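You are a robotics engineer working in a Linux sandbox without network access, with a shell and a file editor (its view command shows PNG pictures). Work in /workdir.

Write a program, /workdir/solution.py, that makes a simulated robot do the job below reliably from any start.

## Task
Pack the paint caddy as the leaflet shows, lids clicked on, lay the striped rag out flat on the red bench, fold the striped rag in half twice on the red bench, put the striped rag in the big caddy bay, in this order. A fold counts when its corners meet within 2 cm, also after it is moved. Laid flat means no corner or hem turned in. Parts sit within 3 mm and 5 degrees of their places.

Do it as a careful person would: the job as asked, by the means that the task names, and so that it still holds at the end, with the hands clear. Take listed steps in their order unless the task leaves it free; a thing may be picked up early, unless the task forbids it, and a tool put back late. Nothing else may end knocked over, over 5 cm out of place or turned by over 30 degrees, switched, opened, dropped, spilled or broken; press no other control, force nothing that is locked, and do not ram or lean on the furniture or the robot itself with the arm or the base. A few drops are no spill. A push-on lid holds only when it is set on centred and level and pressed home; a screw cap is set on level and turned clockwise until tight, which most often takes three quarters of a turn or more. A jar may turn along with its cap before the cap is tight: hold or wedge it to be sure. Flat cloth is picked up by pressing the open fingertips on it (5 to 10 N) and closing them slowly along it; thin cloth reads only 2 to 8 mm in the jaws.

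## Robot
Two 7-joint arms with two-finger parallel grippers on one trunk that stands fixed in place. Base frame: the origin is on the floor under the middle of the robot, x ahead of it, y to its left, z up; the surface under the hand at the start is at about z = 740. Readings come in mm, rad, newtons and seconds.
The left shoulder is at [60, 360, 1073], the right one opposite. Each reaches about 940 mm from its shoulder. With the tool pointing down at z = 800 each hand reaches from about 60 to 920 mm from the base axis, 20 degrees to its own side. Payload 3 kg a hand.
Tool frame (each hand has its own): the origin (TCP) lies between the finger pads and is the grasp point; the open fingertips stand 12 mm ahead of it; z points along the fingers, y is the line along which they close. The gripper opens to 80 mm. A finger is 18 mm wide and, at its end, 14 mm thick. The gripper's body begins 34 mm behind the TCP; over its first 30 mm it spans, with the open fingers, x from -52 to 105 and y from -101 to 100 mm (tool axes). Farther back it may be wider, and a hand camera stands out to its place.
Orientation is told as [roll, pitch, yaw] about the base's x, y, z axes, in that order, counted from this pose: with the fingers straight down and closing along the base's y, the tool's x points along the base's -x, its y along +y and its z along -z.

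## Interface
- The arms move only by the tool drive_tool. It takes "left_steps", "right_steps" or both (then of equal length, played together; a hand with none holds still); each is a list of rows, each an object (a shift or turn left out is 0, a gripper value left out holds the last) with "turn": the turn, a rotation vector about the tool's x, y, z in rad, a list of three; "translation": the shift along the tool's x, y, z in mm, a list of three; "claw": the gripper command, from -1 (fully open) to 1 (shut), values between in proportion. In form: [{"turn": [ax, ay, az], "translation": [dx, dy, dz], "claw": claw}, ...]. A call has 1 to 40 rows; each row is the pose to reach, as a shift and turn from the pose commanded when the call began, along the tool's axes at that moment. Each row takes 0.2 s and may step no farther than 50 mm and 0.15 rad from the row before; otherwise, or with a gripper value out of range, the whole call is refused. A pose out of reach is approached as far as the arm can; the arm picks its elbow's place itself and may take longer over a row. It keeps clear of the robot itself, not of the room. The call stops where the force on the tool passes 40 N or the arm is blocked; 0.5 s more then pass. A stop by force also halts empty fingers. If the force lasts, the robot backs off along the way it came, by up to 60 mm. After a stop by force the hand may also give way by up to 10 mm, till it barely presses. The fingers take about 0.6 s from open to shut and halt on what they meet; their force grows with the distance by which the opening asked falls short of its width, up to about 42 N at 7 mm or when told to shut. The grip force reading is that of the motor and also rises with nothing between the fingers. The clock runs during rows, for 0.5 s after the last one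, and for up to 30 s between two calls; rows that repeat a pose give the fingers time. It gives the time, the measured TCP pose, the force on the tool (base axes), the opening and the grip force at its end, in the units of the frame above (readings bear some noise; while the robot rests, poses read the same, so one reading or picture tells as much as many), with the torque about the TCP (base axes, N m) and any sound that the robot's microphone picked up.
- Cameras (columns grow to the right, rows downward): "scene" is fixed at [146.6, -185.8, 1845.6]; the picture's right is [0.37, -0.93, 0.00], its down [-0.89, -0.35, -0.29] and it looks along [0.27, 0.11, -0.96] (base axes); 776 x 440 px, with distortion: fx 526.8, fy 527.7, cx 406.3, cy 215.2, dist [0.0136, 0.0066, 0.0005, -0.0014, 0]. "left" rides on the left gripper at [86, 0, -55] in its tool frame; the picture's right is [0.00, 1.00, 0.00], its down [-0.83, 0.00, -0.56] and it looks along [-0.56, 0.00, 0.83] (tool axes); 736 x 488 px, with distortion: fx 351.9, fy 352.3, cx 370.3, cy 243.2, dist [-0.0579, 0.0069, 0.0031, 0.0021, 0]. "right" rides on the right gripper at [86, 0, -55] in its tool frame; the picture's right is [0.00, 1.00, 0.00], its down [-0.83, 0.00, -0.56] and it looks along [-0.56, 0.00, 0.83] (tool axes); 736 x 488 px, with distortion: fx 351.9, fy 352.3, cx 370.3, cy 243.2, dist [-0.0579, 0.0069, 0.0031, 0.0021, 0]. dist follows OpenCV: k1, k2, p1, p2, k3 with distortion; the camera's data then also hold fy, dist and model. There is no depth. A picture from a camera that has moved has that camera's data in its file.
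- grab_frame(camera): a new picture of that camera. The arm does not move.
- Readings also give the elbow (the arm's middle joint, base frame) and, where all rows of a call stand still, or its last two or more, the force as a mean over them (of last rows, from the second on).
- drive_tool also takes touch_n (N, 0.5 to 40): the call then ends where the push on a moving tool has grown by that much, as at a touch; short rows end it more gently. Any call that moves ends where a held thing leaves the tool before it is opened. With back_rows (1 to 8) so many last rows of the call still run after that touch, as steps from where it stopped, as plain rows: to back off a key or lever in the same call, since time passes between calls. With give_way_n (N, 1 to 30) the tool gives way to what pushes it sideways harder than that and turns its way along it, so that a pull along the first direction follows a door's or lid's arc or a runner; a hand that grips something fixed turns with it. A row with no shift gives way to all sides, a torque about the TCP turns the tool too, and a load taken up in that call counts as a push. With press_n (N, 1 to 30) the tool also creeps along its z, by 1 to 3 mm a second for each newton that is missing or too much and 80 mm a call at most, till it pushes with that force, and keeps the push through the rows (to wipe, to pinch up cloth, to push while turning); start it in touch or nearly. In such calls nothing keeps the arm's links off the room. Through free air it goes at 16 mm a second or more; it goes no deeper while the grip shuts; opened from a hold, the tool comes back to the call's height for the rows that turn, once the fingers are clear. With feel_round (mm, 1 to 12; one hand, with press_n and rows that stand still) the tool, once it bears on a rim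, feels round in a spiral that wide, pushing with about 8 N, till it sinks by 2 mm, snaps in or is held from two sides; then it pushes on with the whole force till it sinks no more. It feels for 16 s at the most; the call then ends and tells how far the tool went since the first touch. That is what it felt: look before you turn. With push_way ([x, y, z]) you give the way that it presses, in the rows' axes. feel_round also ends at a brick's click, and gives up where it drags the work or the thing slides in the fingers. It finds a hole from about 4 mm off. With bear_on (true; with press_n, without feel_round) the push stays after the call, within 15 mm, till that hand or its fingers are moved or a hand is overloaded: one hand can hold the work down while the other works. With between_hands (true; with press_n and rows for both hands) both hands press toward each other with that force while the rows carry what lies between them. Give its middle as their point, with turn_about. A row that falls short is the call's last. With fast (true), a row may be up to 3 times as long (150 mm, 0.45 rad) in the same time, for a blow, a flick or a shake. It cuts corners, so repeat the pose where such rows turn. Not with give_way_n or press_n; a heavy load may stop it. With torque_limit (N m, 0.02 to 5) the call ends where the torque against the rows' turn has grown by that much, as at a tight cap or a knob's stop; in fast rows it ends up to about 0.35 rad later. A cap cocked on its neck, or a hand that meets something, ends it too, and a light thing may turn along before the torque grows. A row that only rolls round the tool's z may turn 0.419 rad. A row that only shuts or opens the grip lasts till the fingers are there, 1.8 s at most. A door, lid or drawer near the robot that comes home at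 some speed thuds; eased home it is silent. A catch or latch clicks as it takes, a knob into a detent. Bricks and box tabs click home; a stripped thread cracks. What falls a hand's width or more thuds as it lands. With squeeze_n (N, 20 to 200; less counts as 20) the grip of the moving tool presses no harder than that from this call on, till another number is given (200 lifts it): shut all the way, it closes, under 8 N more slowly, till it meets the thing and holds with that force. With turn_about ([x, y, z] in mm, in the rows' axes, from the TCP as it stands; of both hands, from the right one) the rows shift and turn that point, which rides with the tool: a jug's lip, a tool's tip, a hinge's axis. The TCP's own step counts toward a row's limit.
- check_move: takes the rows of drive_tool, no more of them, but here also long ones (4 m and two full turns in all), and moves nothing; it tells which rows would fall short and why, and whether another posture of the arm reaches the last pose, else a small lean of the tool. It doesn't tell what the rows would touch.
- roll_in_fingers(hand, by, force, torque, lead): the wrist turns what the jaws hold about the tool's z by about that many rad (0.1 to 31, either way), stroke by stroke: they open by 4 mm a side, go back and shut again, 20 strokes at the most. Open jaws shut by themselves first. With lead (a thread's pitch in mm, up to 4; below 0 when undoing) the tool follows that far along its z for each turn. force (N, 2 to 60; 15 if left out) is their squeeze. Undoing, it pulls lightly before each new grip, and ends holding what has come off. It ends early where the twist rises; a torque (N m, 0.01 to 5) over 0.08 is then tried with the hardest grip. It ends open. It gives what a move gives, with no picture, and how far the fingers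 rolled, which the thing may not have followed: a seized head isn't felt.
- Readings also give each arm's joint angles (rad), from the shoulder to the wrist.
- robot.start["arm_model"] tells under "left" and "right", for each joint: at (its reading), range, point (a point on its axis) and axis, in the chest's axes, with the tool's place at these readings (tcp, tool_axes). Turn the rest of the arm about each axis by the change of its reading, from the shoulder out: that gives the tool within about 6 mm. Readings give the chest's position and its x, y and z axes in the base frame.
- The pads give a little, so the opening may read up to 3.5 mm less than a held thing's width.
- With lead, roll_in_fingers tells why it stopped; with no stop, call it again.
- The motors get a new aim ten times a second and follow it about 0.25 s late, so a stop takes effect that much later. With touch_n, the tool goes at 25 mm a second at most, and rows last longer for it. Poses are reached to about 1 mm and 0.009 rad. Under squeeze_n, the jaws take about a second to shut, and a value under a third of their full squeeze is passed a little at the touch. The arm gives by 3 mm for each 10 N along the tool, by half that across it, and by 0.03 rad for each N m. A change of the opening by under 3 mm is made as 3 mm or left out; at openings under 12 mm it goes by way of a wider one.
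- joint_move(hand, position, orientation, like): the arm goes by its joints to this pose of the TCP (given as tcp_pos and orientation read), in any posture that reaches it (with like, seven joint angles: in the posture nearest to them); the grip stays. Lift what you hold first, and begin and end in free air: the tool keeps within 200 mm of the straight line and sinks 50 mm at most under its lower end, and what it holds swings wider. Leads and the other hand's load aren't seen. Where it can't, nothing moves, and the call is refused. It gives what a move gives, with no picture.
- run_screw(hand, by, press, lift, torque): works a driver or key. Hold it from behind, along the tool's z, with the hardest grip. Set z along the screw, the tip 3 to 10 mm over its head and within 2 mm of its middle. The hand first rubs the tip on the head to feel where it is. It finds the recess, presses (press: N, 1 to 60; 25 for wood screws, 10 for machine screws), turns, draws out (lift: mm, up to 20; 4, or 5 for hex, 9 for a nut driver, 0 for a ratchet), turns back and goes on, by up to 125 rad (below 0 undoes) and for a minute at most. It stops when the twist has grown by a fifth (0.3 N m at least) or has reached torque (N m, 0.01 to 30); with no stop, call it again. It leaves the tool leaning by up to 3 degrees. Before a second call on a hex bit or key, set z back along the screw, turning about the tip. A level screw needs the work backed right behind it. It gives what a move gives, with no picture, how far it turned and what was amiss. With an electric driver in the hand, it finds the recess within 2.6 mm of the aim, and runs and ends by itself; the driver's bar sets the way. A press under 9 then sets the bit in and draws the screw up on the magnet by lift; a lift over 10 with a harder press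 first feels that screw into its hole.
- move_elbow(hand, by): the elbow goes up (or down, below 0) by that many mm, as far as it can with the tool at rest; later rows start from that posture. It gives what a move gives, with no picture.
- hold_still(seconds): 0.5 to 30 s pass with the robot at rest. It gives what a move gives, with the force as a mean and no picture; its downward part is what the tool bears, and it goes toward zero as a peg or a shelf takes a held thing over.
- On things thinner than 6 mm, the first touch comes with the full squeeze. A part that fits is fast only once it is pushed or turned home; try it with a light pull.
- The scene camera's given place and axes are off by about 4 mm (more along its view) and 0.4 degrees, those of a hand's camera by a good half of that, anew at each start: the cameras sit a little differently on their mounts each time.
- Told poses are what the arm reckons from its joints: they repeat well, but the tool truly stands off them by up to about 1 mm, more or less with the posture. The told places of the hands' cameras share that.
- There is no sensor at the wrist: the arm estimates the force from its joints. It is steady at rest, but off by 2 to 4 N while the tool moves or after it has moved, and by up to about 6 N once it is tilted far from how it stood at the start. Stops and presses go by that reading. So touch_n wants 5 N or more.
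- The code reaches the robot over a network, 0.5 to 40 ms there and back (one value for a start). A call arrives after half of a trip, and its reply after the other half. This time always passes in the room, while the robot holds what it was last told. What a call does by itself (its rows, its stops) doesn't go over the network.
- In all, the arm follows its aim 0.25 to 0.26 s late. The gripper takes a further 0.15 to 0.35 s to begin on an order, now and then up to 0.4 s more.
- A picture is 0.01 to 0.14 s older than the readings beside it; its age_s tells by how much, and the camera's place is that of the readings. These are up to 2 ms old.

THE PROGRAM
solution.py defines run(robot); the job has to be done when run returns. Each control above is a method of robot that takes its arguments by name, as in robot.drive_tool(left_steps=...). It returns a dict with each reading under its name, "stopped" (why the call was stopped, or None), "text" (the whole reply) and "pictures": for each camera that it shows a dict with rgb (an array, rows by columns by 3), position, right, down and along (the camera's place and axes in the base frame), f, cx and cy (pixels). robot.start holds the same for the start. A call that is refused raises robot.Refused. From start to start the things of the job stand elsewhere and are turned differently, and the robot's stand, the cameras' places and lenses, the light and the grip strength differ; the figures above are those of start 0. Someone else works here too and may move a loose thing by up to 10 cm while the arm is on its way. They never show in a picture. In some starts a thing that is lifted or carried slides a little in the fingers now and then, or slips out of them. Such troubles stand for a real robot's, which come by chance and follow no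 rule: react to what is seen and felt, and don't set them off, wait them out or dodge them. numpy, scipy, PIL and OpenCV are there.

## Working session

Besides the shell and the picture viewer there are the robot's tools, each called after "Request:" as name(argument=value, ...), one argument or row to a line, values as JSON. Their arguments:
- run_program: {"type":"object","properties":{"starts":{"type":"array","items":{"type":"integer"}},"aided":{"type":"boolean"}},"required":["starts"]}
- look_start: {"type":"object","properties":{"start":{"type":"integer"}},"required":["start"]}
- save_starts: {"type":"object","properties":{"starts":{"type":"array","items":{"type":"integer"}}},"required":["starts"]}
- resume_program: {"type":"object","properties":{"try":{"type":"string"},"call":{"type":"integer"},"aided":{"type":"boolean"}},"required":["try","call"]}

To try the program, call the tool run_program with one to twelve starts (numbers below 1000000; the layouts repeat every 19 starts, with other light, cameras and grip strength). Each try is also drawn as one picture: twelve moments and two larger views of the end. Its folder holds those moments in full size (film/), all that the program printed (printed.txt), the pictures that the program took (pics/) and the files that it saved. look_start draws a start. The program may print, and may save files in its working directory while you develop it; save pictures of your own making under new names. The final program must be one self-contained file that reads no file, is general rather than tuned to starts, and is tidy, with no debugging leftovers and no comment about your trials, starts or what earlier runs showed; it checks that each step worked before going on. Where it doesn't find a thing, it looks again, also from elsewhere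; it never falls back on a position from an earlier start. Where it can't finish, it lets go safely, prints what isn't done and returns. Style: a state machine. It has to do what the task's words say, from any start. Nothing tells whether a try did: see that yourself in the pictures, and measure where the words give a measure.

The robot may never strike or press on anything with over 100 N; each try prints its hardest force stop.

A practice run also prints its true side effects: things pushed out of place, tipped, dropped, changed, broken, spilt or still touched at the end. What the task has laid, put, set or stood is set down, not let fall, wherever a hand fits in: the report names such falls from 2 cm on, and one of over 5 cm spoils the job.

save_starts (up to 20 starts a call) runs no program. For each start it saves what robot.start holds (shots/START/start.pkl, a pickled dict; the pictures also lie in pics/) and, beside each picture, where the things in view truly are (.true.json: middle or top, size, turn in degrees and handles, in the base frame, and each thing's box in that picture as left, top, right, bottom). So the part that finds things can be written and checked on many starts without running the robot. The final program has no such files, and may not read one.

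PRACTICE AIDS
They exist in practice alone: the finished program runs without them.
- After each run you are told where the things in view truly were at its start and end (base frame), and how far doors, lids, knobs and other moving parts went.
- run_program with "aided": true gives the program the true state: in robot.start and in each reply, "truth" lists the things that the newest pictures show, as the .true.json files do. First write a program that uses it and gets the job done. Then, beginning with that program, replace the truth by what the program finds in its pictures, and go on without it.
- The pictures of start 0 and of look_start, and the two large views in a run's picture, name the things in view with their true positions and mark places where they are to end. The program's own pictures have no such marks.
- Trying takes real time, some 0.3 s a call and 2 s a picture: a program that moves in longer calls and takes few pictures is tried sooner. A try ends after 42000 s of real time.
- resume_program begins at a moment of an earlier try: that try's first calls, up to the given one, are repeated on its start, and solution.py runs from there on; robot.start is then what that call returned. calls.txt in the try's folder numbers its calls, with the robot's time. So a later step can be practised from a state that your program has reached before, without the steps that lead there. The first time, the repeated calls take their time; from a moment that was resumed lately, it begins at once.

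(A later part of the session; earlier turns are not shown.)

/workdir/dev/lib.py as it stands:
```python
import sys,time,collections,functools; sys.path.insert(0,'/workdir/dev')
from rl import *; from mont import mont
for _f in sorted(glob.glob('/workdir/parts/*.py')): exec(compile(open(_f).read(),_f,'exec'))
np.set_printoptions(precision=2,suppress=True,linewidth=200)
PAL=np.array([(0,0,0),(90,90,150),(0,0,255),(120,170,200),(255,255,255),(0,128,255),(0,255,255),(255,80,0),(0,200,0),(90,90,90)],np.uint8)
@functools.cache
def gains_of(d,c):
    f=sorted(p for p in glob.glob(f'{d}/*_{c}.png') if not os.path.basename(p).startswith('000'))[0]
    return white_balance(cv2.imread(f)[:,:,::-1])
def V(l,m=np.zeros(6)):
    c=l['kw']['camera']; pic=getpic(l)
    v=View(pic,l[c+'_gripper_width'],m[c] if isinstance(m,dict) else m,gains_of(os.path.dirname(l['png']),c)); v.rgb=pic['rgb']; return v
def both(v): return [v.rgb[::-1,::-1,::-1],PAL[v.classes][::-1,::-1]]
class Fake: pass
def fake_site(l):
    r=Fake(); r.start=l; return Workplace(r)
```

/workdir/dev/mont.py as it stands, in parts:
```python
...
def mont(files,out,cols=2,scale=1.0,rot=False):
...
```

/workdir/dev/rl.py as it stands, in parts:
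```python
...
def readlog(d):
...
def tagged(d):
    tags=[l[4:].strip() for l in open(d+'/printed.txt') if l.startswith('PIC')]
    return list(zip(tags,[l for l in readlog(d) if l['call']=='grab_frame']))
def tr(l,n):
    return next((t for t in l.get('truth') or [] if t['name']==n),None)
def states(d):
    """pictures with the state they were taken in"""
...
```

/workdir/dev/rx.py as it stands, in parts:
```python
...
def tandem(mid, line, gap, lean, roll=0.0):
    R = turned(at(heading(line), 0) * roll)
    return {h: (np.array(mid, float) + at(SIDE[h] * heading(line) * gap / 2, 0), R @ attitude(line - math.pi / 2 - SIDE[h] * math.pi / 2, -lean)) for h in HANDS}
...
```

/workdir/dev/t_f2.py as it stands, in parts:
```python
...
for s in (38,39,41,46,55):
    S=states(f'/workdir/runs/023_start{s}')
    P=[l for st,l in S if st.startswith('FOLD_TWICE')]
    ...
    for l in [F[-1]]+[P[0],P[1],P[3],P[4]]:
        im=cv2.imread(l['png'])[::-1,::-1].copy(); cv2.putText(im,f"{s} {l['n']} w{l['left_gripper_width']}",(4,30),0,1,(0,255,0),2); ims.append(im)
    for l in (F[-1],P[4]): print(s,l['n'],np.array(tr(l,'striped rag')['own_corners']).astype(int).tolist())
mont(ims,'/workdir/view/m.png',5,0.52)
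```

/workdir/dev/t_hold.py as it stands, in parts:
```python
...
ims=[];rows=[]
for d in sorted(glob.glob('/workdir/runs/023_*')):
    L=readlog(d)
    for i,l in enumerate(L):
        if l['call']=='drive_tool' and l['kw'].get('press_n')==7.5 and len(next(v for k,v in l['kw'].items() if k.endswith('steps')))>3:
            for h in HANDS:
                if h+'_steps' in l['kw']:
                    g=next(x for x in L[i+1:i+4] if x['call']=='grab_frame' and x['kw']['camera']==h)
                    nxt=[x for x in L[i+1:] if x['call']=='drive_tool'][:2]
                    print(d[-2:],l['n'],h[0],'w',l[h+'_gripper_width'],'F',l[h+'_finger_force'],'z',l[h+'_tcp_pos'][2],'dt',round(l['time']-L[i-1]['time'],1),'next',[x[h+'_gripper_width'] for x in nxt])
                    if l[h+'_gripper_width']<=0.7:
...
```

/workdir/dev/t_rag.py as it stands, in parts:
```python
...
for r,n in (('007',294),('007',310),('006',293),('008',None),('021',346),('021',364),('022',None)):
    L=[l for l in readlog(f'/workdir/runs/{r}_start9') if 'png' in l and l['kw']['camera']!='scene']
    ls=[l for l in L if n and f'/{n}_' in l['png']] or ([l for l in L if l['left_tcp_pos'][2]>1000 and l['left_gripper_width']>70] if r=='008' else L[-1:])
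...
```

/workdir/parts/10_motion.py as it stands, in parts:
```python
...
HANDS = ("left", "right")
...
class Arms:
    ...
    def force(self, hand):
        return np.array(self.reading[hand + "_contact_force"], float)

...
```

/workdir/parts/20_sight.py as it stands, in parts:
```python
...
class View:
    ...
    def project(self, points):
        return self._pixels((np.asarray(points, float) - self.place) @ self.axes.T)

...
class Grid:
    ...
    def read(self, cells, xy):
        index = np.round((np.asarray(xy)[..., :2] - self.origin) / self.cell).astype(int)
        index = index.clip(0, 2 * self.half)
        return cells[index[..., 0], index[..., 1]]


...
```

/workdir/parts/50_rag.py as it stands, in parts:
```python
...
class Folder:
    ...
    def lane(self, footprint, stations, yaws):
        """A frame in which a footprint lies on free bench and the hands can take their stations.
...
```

View /workdir/view/m.png

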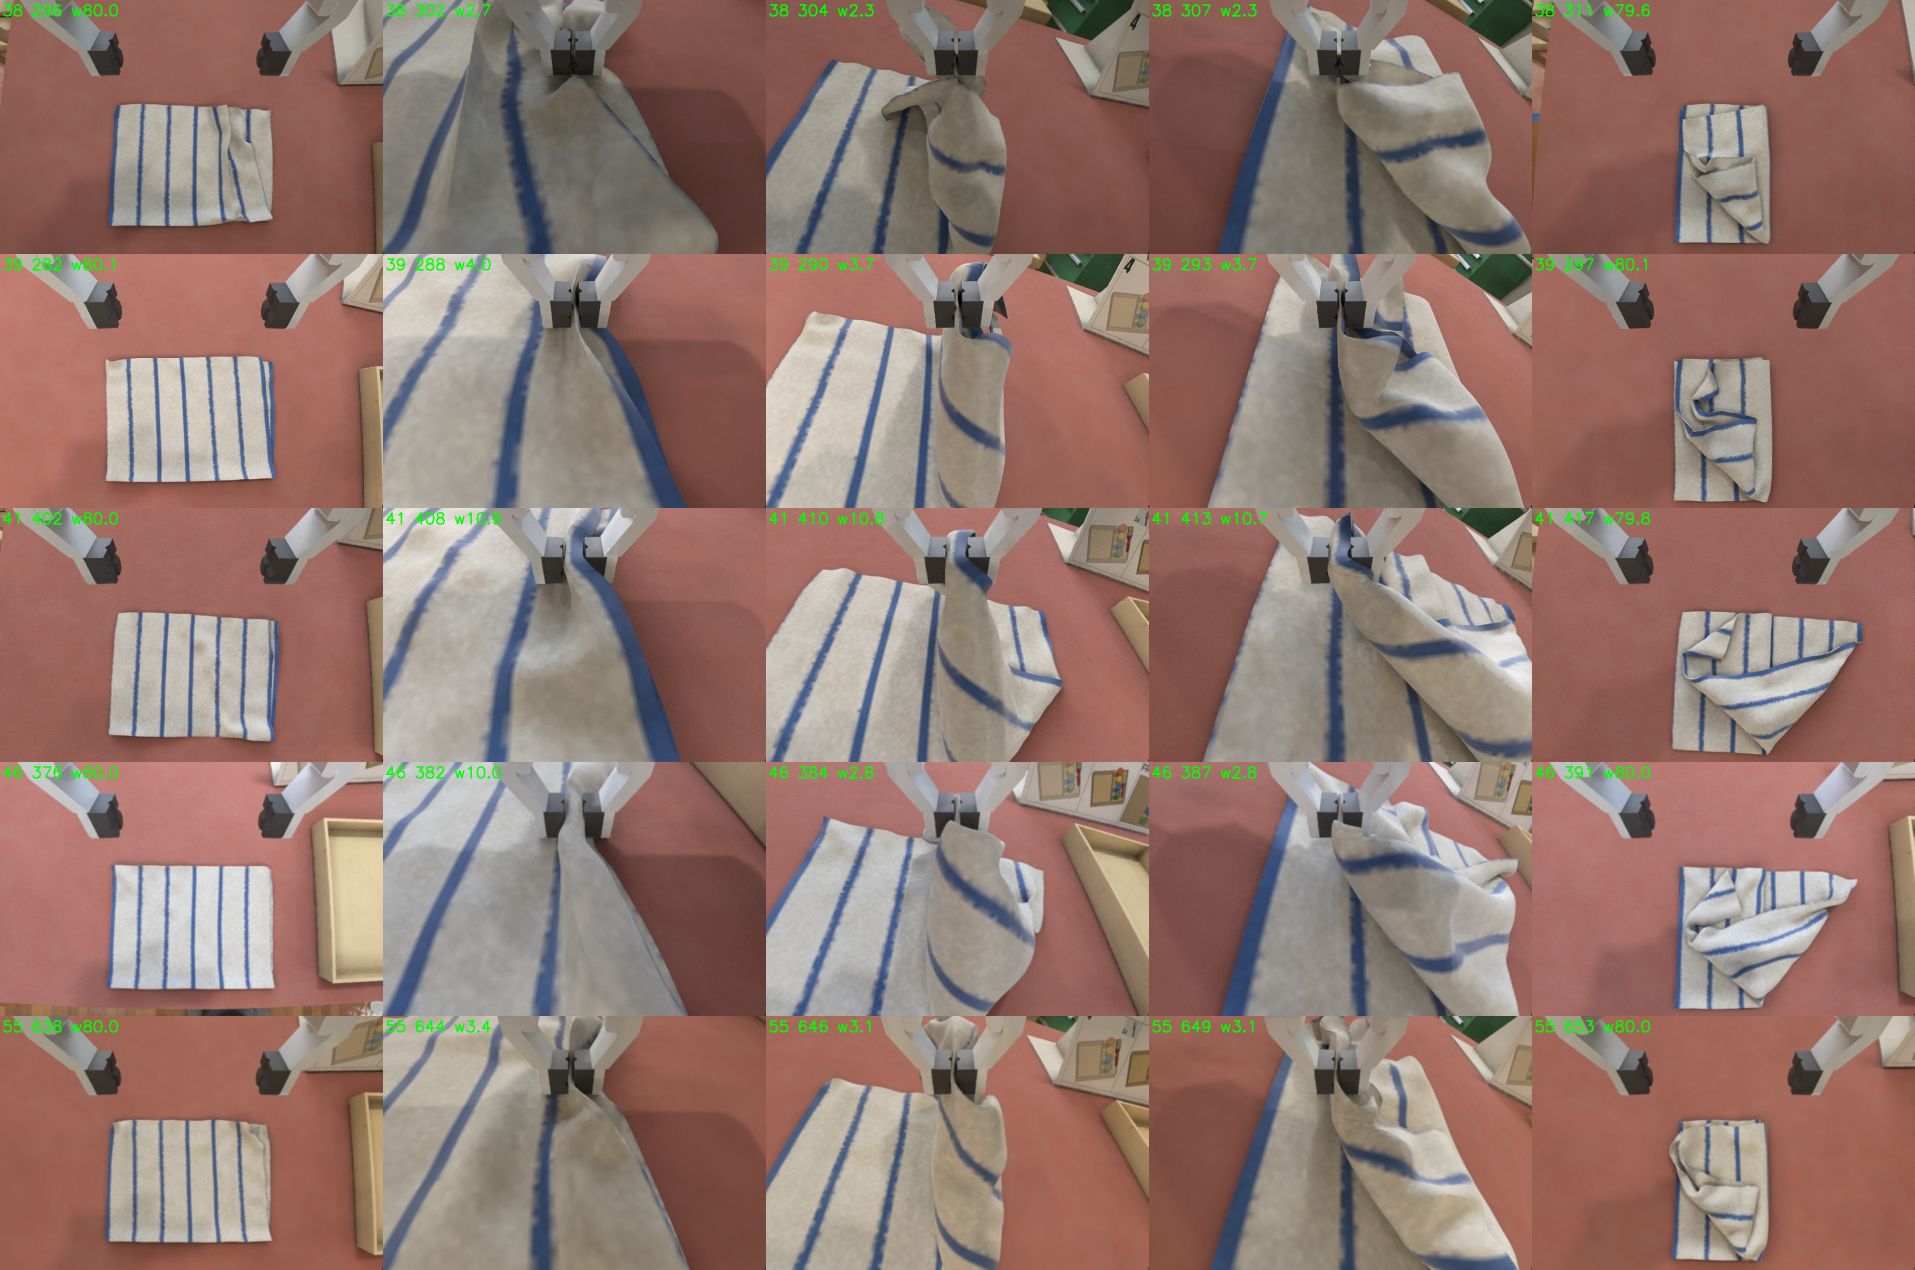

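```bash
cd /workdir/dev
cat > t_a.py <<'E'
from lib import *
for s,a,b in ((38,210,232),(55,655,668),(41,404,414)):
    for l in readlog(f'/workdir/runs/023_start{s}'):
        if a<=l['n']<=b and l['call']=='drive_tool':
            print(s,l['n'],l['time'],[(h[0],l[h+'_tcp_pos'][2],l[h+'_gripper_width'],l[h+'_finger_force'],l[h+'_contact_force'][2]) for h in HANDS if l[h+'_gripper_width']<70])
ims=[]
for r in ('021','022'):
    T=tagged(f'/workdir/runs/{r}_start9')
    G=[l for l in readlog(f'/workdir/runs/{r}_start9') if l['call']=='grab_frame']
    print(r,len(G))
    for l in G:
        im=cv2.imread(l['png'])[::-1,::-1].copy(); cv2.putText(im,f"{r} {l['n']}",(4,30),0,1,(0,255,0),2); ims.append(im)
mont(ims,'/workdir/view/m.png',6,0.42)
E
python3 t_a.py; grep -h "^RAG" ../runs/021_start9/printed.txt ../runs/022_start9/printed.txt | cut -c1-110; grep -n -A40 "def fold_twice" 50_rag_tandem.py.txt
```

```text
38 210 294.2 [('l', 855.9, 39.8, 0.1, -0.3)]
38 211 295.6 [('l', 777.6, 39.8, 0.1, -1.6)]
38 212 297.0 [('l', 755.1, 39.8, 0.0, -0.2)]
38 213 298.1 [('l', 753.9, 39.8, 0.3, 8.4)]
38 214 305.5 [('l', 754.1, 3.5, 5.8, 7.8)]
38 216 312.5 [('l', 1250.6, 2.0, 38.9, -2.2)]
38 218 318.7 [('l', 797.9, 2.0, 38.7, -1.3)]
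38 220 321.7 [('l', 798.4, 2.0, 38.9, -1.4)]
38 222 324.4 [('l', 798.4, 2.0, 39.2, -2.2), ('r', 847.5, 39.4, 0.1, 2.8)]
38 223 325.6 [('l', 798.4, 2.0, 39.4, -2.2), ('r', 779.7, 39.4, 0.0, 1.2)]
38 224 327.0 [('l', 798.4, 2.0, 39.1, -2.0), ('r', 757.8, 39.4, 0.1, 1.4)]
38 225 328.1 [('l', 798.4, 2.0, 39.0, -2.2), ('r', 754.2, 39.4, 0.0, 6.0)]
38 226 335.9 [('l', 798.4, 2.0, 39.2, -2.1), ('r', 754.2, 2.7, 7.4, 6.6)]
38 229 341.0 [('l', 1017.2, 2.0, 39.2, -1.4), ('r', 1016.5, 2.7, 7.1, 2.3)]
38 232 344.8 [('l', 763.5, 2.0, 38.9, 0.1), ('r', 761.3, 2.7, 7.2, 2.4)]
55 656 1017.7 [('r', 846.7, 44.0, 0.0, 1.4)]
55 657 1018.8 [('r', 784.7, 44.0, 0.0, 0.9)]
55 658 1020.3 [('r', 762.3, 44.0, 0.0, 0.7)]
55 659 1021.4 [('r', 758.1, 43.8, 0.1, 5.9)]
55 660 1023.7 [('r', 759.2, 7.0, 15.3, 7.4)]
55 662 1031.9 [('r', 771.3, 6.7, 14.1, 1.3)]
55 664 1033.2 [('r', 769.0, 6.7, 14.0, 4.0)]
55 665 1034.3 [('r', 770.1, 25.1, 0.1, 8.0)]
55 666 1035.8 [('r', 817.7, 25.7, 0.0, -0.5)]
55 667 1037.8 []
41 404 624.0 [('l', 780.5, 46.0, 0.1, -0.4), ('r', 1068.0, 40.1, 0.0, -0.2)]
41 405 625.4 [('l', 757.6, 46.0, 0.1, 0.6), ('r', 1068.0, 40.1, 0.1, -0.6)]
41 406 626.5 [('l', 753.8, 46.0, 0.3, 4.2), ('r', 1068.0, 40.1, 0.1, -0.5)]
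41 407 630.6 [('l', 753.9, 10.9, 38.6, 8.1), ('r', 1068.0, 40.1, 0.1, -0.1)]
41 409 633.0 [('l', 857.1, 10.8, 37.7, -0.7), ('r', 1067.9, 40.1, 0.2, 0.1)]
41 412 635.2 [('l', 773.7, 10.7, 38.0, 1.6), ('r', 1068.0, 40.1, 0.1, -0.6)]
41 414 636.6 [('l', 773.5, 35.8, 0.1, 1.7), ('r', 1067.9, 40.1, 0.1, -0.7)]
021 17
022 13
RAG flat [[757, -99, 741], [472, -90, 754], [477, 335, 741], [760, 319, 742]] {'lies_open': 0.97}
RAG pinched [[757, -85, 741], [473, -72, 753], [477, 318, 741], [765, 301, 743]] {'lies_open': 0.89}
RAG hung [[711, 157, 755], [747, -110, 755], [723, -137, 750], [714, 147, 751]] {'lies_open': 0.05}
RAG laid [[639, 163, 741], [642, -119, 757], [644, -136, 747], [640, 156, 742]] {'lies_open': 0.5}
RAG folded [[639, 163, 741], [642, -119, 757], [644, -136, 747], [640, 156, 742]] [[427, 156, 743], [435, -137
RAG pinched [[637, 147, 742], [636, -129, 761], [612, -141, 748], [640, 141, 743]] {'lies_open': 0.47}
RAG mid [[637, 145, 742], [638, -14, 861], [623, -27, 849], [640, 138, 743]] {'lies_open': 0.3}
RAG over [[638, 145, 742], [640, 99, 777], [625, 83, 769], [641, 138, 743]] {'lies_open': 0.25}
RAG open [[638, 145, 742], [642, 126, 770], [630, 120, 772], [641, 138, 743]] {'lies_open': 0.26}
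RAG twice [[638, 146, 741], [643, 144, 746], [637, 130, 757], [641, 139, 741]] [[423, 15, 754], [637, -9, 743]
RAG pinched [[638, 135, 741], [643, 133, 746], [632, 119, 755], [641, 128, 741]] {'lies_open': 0.24}
RAG before [[626, -78, 742], [625, -94, 746], [612, -107, 747], [629, -84, 741]] {'lies_open': 0.2}
RAG over [[625, -136, 741], [624, -152, 750], [610, -154, 775], [627, -141, 741]] {'lies_open': 0.22}
RAG over [[625, -135, 741], [624, -152, 750], [610, -154, 775], [627, -141, 741]] {'lies_open': 0.22}
RAG laid [[626, -203, 751], [624, -221, 752], [611, -237, 759], [627, -203, 749]] {'lies_open': 0.25}
RAG bay [[625, -202, 751], [624, -221, 752], [611, -237, 759], [627, -202, 749]] [[410, -347, 760], [616, -363
RAG twice [[638, 146, 741], [643, 144, 746], [637, 130, 757], [641, 139, 741]] {'lies_open': 0.26}
RAG pinched [[640, 147, 741], [645, 146, 746], [639, 132, 756], [643, 140, 741]] {'lies_open': 0.24}
RAG dragged [[620, 71, 742], [624, 69, 746], [614, 49, 756], [624, 64, 741]] {'lies_open': 0.25}
RAG up30 [[612, 15, 741], [616, 14, 746], [607, -7, 756], [616, 9, 741]] {'lies_open': 0.23}
RAG before [[610, -58, 741], [613, -59, 747], [606, -78, 752], [614, -64, 741]] {'lies_open': 0.2}
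RAG before [[610, -58, 741], [613, -59, 747], [606, -78, 752], [614, -64, 741]] {'lies_open': 0.2}
RAG over [[613, -121, 742], [616, -122, 742], [608, -139, 750], [616, -125, 741]] {'lies_open': 0.21}
RAG over [[613, -121, 742], [616, -122, 742], [608, -139, 750], [616, -125, 741]] {'lies_open': 0.21}
RAG in [[611, -191, 751], [612, -191, 753], [605, -214, 762], [611, -191, 749]] {'lies_open': 0.24}
RAG laid [[611, -193, 751], [612, -193, 753], [605, -216, 763], [611, -193, 749]] {'lies_open': 0.25}
RAG open [[614, -189, 751], [613, -189, 753], [611, -207, 761], [614, -189, 749]] {'lies_open': 0.26}
RAG bay [[614, -189, 751], [613, -189, 753], [611, -210, 762], [614, -189, 749]] [[402, -196, 747], [411, -344
337:    def fold_twice(self):
338-        """Take both layers by the hem next to the caddy and lay it over on the opposite one."""
339-        arms = self.arms
340-        lifted, target = hem_frames(self.frame)
341-        poses = shifted(pair(130, 0.3), lifted, (HEM_ANCHOR * HEM_OPENING / 2 - HEM_GRIP, 0, PINCH_Z + 3))
342-        self.close_in(lifted, 130, 0.3, HEM_OPENING)
343-        self.pinch(poses, HEM_OPENING, -HEM_ANCHOR * heading(lifted[2]))
344-        start, low = between(arms.aim["right"][0], arms.aim["left"][0]), arms.aim["left"][0][2]
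345-
346-        def arc(shares):
347-            goal = subframe(target, HEM_SHORT, 0)
348-            goal[2] = start[2] + wrap(goal[2] - start[2])
349-            self.follow([shifted(pair(130, 0.3, HEM_ROLL * min(1.0, 1.2 * share)), start + share * (goal - start),
350-                                 (0, 0, low + share * (HEM_Z - low) + 95 * math.sin(math.pi * share)))
351-                         for share in shares], speed=120)
352-            self.check_hold()
353-
354-        arc(np.arange(1, 6) / 10)
355-        views = [self.site.look(hand) for hand in HANDS]
356-        found, score = match_pattern(views, self.outline.pattern(target, 60), BENCH_Z + 3, target, 30,
357-                                     target[2] + np.radians(np.arange(-4, 4.1, 1)), 1.0)
358-        target = found if score > 0.4 else target
359-        arc(np.arange(6, 11) / 10)
360-        onward = at(-heading(target[2]), 0)
361-        self.let_go(36, [30 * onward + 12 * UP, 42 * onward + 60 * UP])
362-        self.follow(self.closing_in(subframe(target, 70, 0), 130, 0.3)[::-1])
363-        corners = self.see("left", placed(target, (70, 0)), 280).corners(self.frame[2])
364-        lengths, widths = side_lengths(corners)
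365-        if abs(lengths - RAG_LONG / 2).max() > 25 or abs(widths - RAG_SHORT / 2).max() > 20:
366-            raise Setback("the corners of the second fold do not meet")
367-        self.frame, self.done = at(corners[:2].mean(axis=0), bearing(corners[1] - corners[0])), 3
368-        return State.STOW_RAG
369-
370-    def stow_rag(self):
371-        """Draw the folded rag by its crease over the caddy's side, so that its layers never hang free."""
372-        site, arms, frame = self.site, self.arms, self.frame
373-        site.find_caddy_from_above()
374-        poses = shifted({"right": (np.zeros(3), attitude())}, frame, (0, 8, PINCH_Z + 3))
375-        self.approach(poses, 44)
376-        self.pinch(poses, 44, heading(frame[2] + math.pi / 2))
377-        lined_up = (0.6 * STOW_PATH[0][0] + 0.4 * within(site.caddy, frame[:2])[1], *STOW_PATH[0][1:])
```

View /workdir/view/m.png

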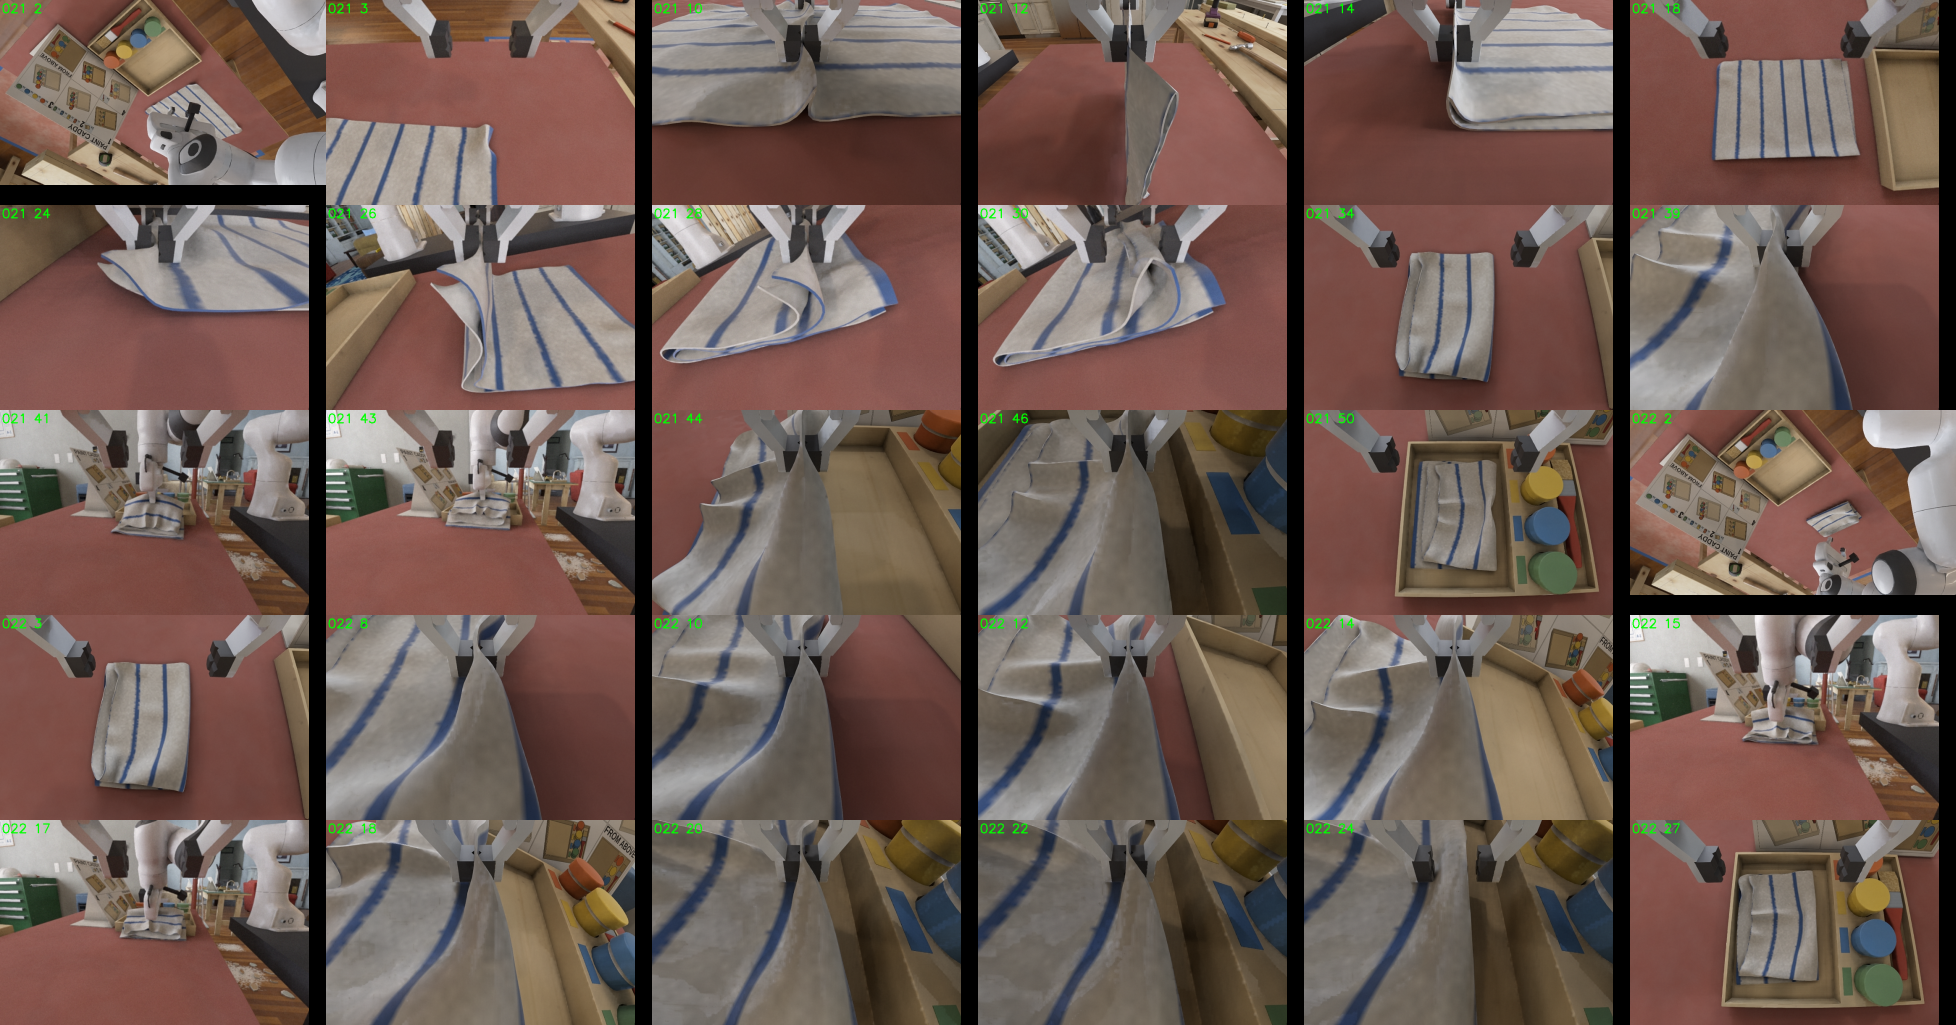

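```bash
cd /workdir/dev; cat > t_a.py <<'E'
from lib import *
out=[]
for d in sorted(glob.glob('/workdir/runs/023_*')):
    L=readlog(d)
    for i,l in enumerate(L):
        if l['call']=='drive_tool' and l['kw'].get('press_n')==7.5 and len(next(v for k,v in l['kw'].items() if k.endswith('steps')))>3:
            for h in HANDS:
                if h+'_steps' in l['kw'] and l[h+'_finger_force']<15 and l[h+'_gripper_width']>0.8:
                    nxt=[x for x in L[i+1:] if x['call']=='drive_tool'][:4]
                    out.append(f"{d[-2:]}{h[0]}:"+'/'.join(f"{x[h+'_finger_force']:.0f}" for x in [l]+nxt if x[h+'_gripper_width']<20))
print(' '.join(out))
ims=[]
for d in sorted(glob.glob('/workdir/runs/023_*')):
    S=states(d); txt=open(d+'/printed.txt').read()
    for k,(st,l) in enumerate(S):
        if st.startswith('SPAN') and l['kw']['camera']=='left' and l['left_gripper_width']>70:
            bad=f"#{l['n']} pic left\nSETBACK" in txt
            im=cv2.imread(l['png'])[::-1,::-1].copy(); cv2.putText(im,f"{d[-2:]} {l['n']} {'BAD' if bad else ''}",(4,30),0,1,(0,255,0),2)
            v=V(l); c=np.array(tr(l,'striped rag')['own_corners'],float)
            for p in v.project(c)[0] if isinstance(v.project(c),tuple) else v.project(c): cv2.circle(im,(int(735-p[0]),int(487-p[1])),9,(0,255,255),2)
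            ims.append(im)
mont(ims,'/workdir/view/m.png',4,0.62)
E
grep -n "def " ../parts/20_sight.py | head -40; python3 t_a.py
```

```text
13:def votes(good, bad=-1.0):
21:def white_balance(rgb):
35:    def __init__(self, picture, opening, mount, gains):
46:    def remount(self, mount):
52:    def _classify(self):
72:    def _hide_fingers(self, opening):
83:    def hide(self, points):
87:    def _pixels(self, local):
97:    def project(self, points):
100:    def rays(self, pixels):
105:    def onto(self, pixels, z):
110:    def classes_at(self, points):
117:    def colours_at(self, points):
121:    def edges_near(self, points, normals, reach):
138:    def __init__(self, middle, reach, cell):
144:    def level(self, z):
147:    def read(self, cells, xy):
153:def placed(pose, points):
161:def within(pose, points):
168:def patch(x0, x1, y0, y1, nx, ny):
172:def border(half_x, half_y, count):
176:def match_pattern(views, pattern, z, middle, reach, yaws, cell):
198:def find_pattern(views, pattern, z, middle, reach):
204:def climb(score, start, steps, rounds):
242:def along_brush(x0, x1, count, offset):
255:def edge_line(start, end, z, gap):
263:def edge_box(x0, x1, y0, y1, z, gap):
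268:def caddy_edges():
277:def brush_edges():
289:def trace_edges(view, pose, edges, reach, blockers=()):
298:def edge_errors(view, pose, edges, pixels):
305:def fit_edges(view, pose, edges, blockers=()):
317:def calibrate(views, pose):
319:    def errors(values):
351:    def __init__(self, kind, paint, middle, axes=np.eye(3)):
356:    def name(self):
360:    def tilt(self):
363:    def moved(self, shift, turn=np.zeros(3)):
366:    def carried(self, place, axes):
370:    def held(self, place, axes):
38l:6/39/39/39/39 38r:7/7/7/7/7 38l:9/9/9/10/9 38l:7/6/6 38l:13/14/13/14/14 38l:5/39/39/39/39 38l:10/7/7/7/7 39l:9/7/7/7/7 39r:5/5/4/4/4 39l:3/27/27/27/27 39l:3/3/3 39r:4/27/28 39l:7/6/6 40l:6/5/5/5/4 40r:3/25/25/25/25 41l:12/10/11/10/11 41r:6/6/6/6/6 41l:11/10/11/10/9 41l:9/8/9 45l:6/0/0/0 45l:9/8/7/7/7 45r:6/5/5/5/5 45r:6/6/5/6/6 45l:7/29/29/29/29 46l:4/24/24/24/24 50l:3/3/3/4/3 50l:3/28/28/28/28 50r:6/3/3/3/3 50l:3/28/28/28/28 50r:6/4/5/4/4 50l:13/28/28/28/28 50r:5/28/28/28/28 51l:3/0 51l:11/8/8/8/8 55l:5/4/4/5/4 55r:8/8/8/8/9 55l:4/3/3/3/3 55l:5/28/28/28/28 55r:5/4/5/4/4 55l:8/7/7/7/8 55l:7/7/7/6/7 55r:5/28/28/28/28 55l:4/28/28/27/28 55r:5/28/28/28/28 55l:5/4/5/4/5 55l:3/3/3/28/28 55r:4/4/4 56l:1/0 56l:0/23 56l:7/3/4/4/3
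```

View /workdir/view/m.png

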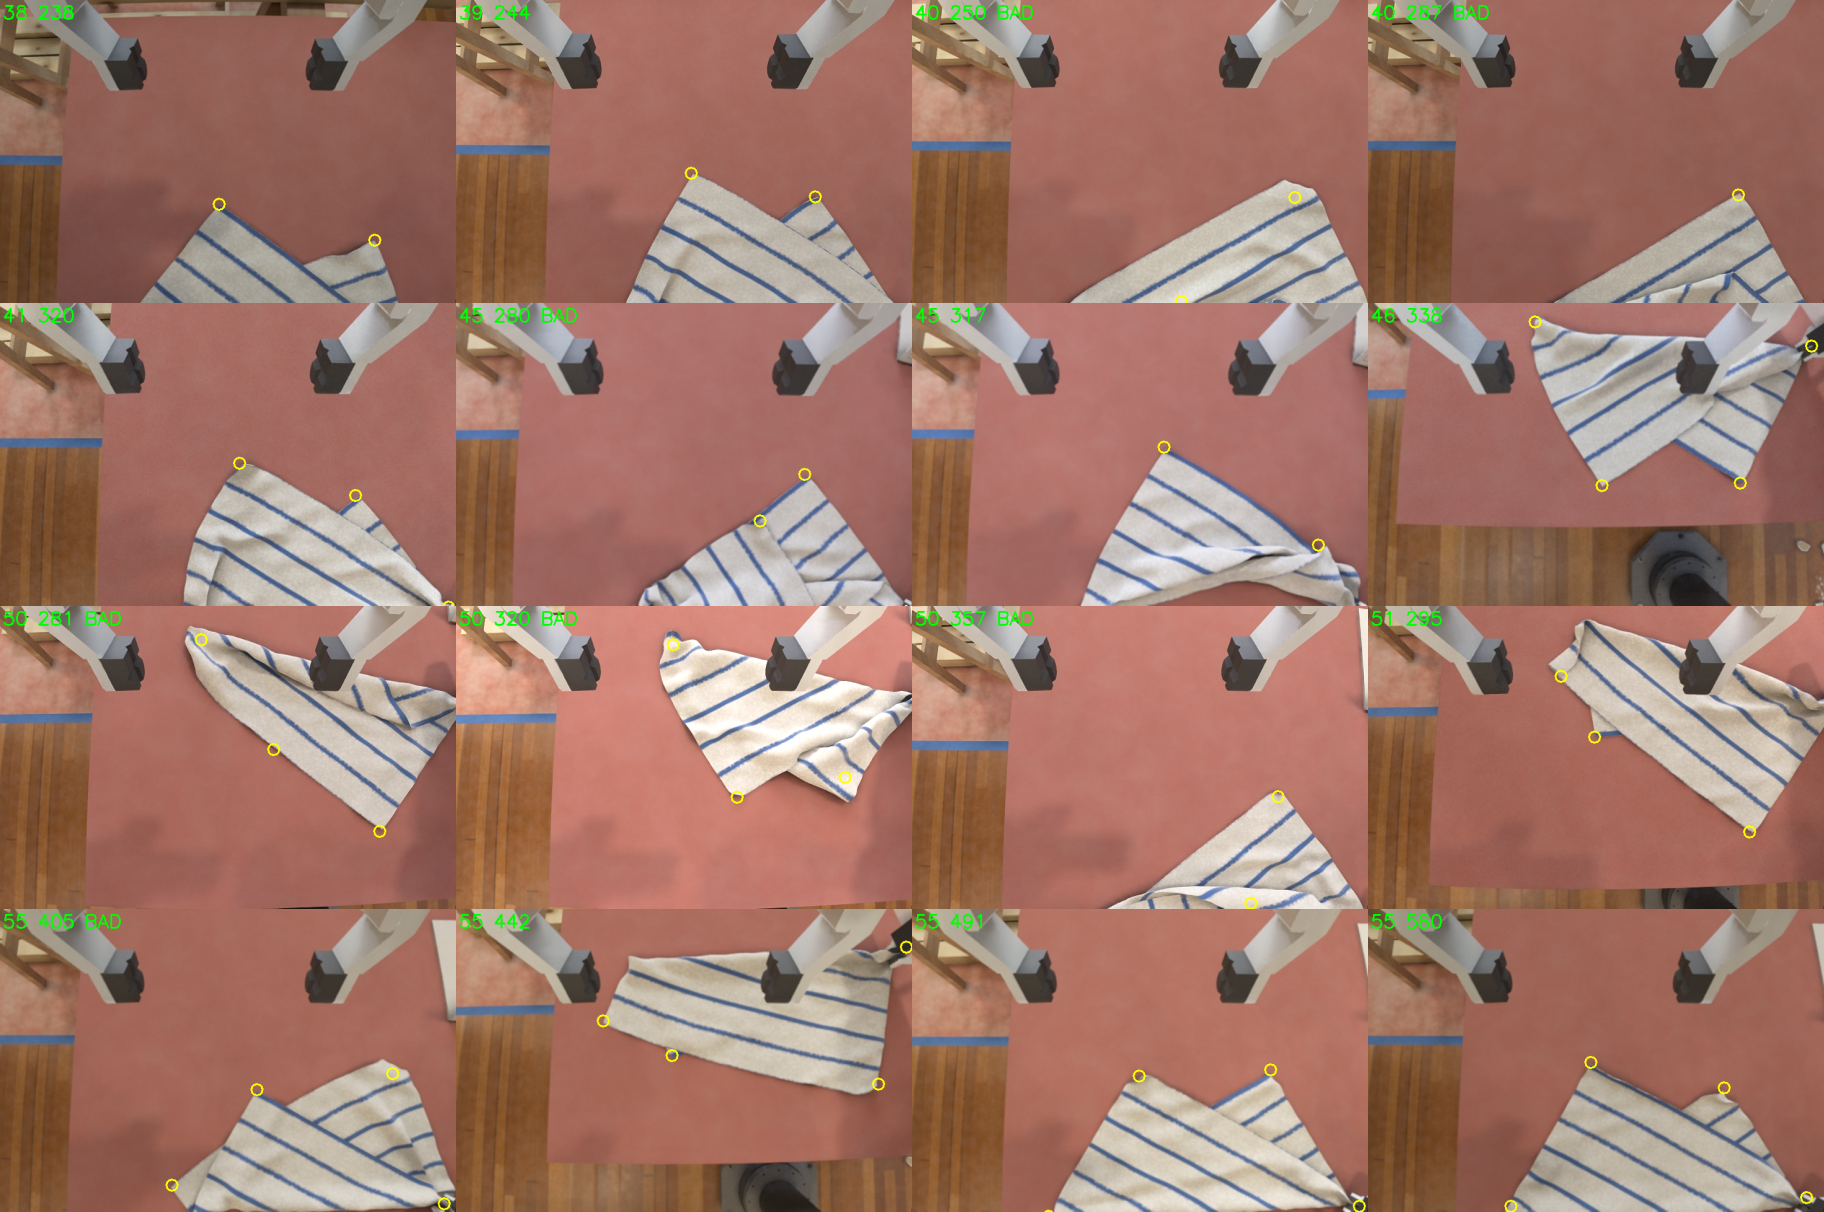

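```bash
cd /workdir/dev
cat > t_a.py <<'E'
from lib import *
ims=[]
for d in sorted(glob.glob('/workdir/runs/023_*')):
    S=states(d)
    for k,(st,l) in enumerate(S):
        if st.startswith('READ') and S[k-1][0].startswith('SPREAD'):
            t=tr(l,'striped rag'); c=np.array(t['own_corners'],float)
            im=cv2.imread(l['png'])[::-1,::-1].copy()
            v=V(l)
            for p in v.project(c)[0] if isinstance(v.project(c),tuple) else v.project(c): cv2.circle(im,(int(735-p[0]),int(487-p[1])),5,(0,255,255),1)
            im=im[90:440,130:610].copy(); cv2.putText(im,f"{d[-2:]} {l['n']} {t['lies_open']} z{t['top_z']}",(4,24),0,0.7,(0,255,0),2)
            ims.append(im)
mont(ims,'/workdir/view/m.png',4,0.95)
E
python3 t_a.py; cd ..; for s in 38 39 41 45 46 55; do grep -E "^(==|QUAD|SETBACK)" runs/023_start$s/printed.txt | sed -n '/READ_RAG/,$p' | sed -E 's/ \[\[[0-9]+, -?[0-9]+\], \[.*//; s/== //; s/_RAG//; s/\.0//g; s/, /,/g' | tr '\n' ' ' | cut -c1-900; echo; done
```

```text
READ  SETBACK READ: a hand fell short of its aim RECOVER  READ  QUAD [[164,83],[285,239]] [12,10,19,10] 0.235 HANG  HANG  SPAN  SPREAD  READ  QUAD [[274,295],[433,429]] [1,14,30,6] 0.964 SPREAD  READ  QUAD [[291,289],[434,431]] [6,9,6,5] 1 FOLD_ONCE  QUAD [[291,289],[434,431]] [6,9,6,5] 1 QUAD [[203,224],[290,295]] [3,3,7,2] 0.497 FOLD_TWICE  QUAD [[220,220],[145,153]] [4,4,7,1] 0.261 STOW  SETBACK STOW: the rag is not in the right hand RECOVER  READ  QUAD [[151,146],[215,222]] [3,4,6,8] 0.257 HANG  HANG  HANG  HANG  

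READ  QUAD [[164,157],[235,303]] [55,3,11,88] 0.258 HANG  SPAN  SPREAD  READ  QUAD [[291,289],[435,429]] [5,6,8,8] 0.995 FOLD_ONCE  QUAD [[291,289],[435,429]] [5,6,8,8] 0.995 QUAD [[222,221],[309,297]] [1,13,3,2] 0.534 FOLD_TWICE  QUAD [[225,221],[156,150]] [7,5,5,2] 0.271 STOW  SETBACK STOW: the rag is not in the right hand RECOVER  READ  QUAD [[148,156],[221,220]] [2,9,6,5] 0.267 HANG  SETBACK HANG: the rag is not in the left hand RECOVER  READ  QUAD [[150,155],[221,220]] [5,8,6,5] 0.267 HANG  SETBACK HANG: the rag is not in the left hand 

READ  QUAD [[164,127],[270,277]] [25,4,11,25] 0.274 HANG  HANG  SETBACK HANG: the rag is not in the left hand RECOVER  READ  QUAD [[152,189],[430,376]] [33,21,14,117] 0.39 HANG  SETBACK HANG: the rag is not in the left hand RECOVER  READ  QUAD [[155,183],[424,362]] [33,20,16,99] 0.393 HANG  SPAN  SPREAD  READ  QUAD [[265,262],[436,433]] [4,1,3,7] 0.918 SPREAD  READ  QUAD [[268,262],[434,434]] [4,4,8,7] 0.915 SPREAD  READ  QUAD [[295,290],[436,437]] [10,8,4,10] 112 FOLD_ONCE  QUAD [[295,290],[436,437]] [10,8,4,10] 112 QUAD [[211,225],[303,295]] [2,5,8,2] 0.521 FOLD_TWICE  QUAD [[221,222],[278,214]] [48,2,8,3] 0.412 SETBACK FOLD_TWICE: the corners of the second fold do not meet 

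READ  QUAD [[180,163],[251,283]] [48,5,12,86] 0.262 HANG  SETBACK HANG: the move was stopped (stopped in row 12 (left hand): the held thing left the tool; the commanded pose is now the measured one) RECOVER  READ  QUAD [[141,142],[239,222]] [12,47,35,8] 0.233 HANG  SPAN  SETBACK SPAN: the rag's next corner is not to be seen RECOVER  READ  QUAD [[72,38],[340,373]] [1,4,10,48] 0.464 HANG  SPAN  SPREAD  READ  QUAD [[288,294],[423,438]] [4,1,2,7] 0.997 FOLD_ONCE  QUAD [[288,294],[423,438]] [4,1,2,7] 0.997 SETBACK FOLD_ONCE: the rag is not in the left hand 

READ  QUAD [[163,83],[277,248]] [13,11,17,12] 0.238 HANG  SETBACK HANG: the rag is not in the left hand RECOVER  READ  QUAD [[167,105],[287,231]] [7,4,11,28] 0.248 HANG  SETBACK HANG: the rag is not in the left hand RECOVER  READ  QUAD [[118,176],[228,291]] [8,37,10,4] 0.26 HANG  HANG  SPAN  SPREAD  READ  QUAD [[291,293],[437,435]] [5,3,6,4] 113 FOLD_ONCE  QUAD [[291,293],[437,435]] [5,3,6,4] 113 QUAD [[221,224],[298,296]] [1,7,1,1] 0.528 FOLD_TWICE  QUAD [[221,227],[259,195]] [49,4,2,3] 0.379 SETBACK FOLD_TWICE: the corners of the second fold do not meet 

READ  QUAD [[206,126],[225,309]] [12,79,7,3] 0.264 HANG  HANG  SPAN  SETBACK SPAN: the rag's next corner is not to be seen RECOVER  READ  QUAD [[247,199],[354,461]] [6,15,82,14] 0.599 HANG  SPAN  SPREAD  READ  QUAD [[172,139],[430,467]] [11,63,33,37] 0.447 HANG  SPAN  SPREAD  READ  QUAD [[292,289],[435,437]] [6,10,11,12] 101 SPREAD  READ  QUAD [[292,295],[435,436]] [4,8,10,14] 115 SPREAD  READ  QUAD [[289,296],[436,436]] [4,8,10,13] 112 HANG  SPAN  SPREAD  READ  QUAD [[286,292],[434,437]] [18,4,1,10] 101 SPREAD  READ  QUAD [[283,298],[434,440]] [9,8,3,11] 108 FOLD_ONCE  QUAD [[283,298],[434,440]] [9,8,3,11] 108 QUAD [[220,224],[300,298]] [3,10,8,2] 0.527 FOLD_TWICE  QUAD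 [[225,219],[150,149]] [12,8,6,1] 0.265 STOW  CHECK_BAY  QUAD [[153,152],[219,217]] [9,4,2,6] 0.264 
```

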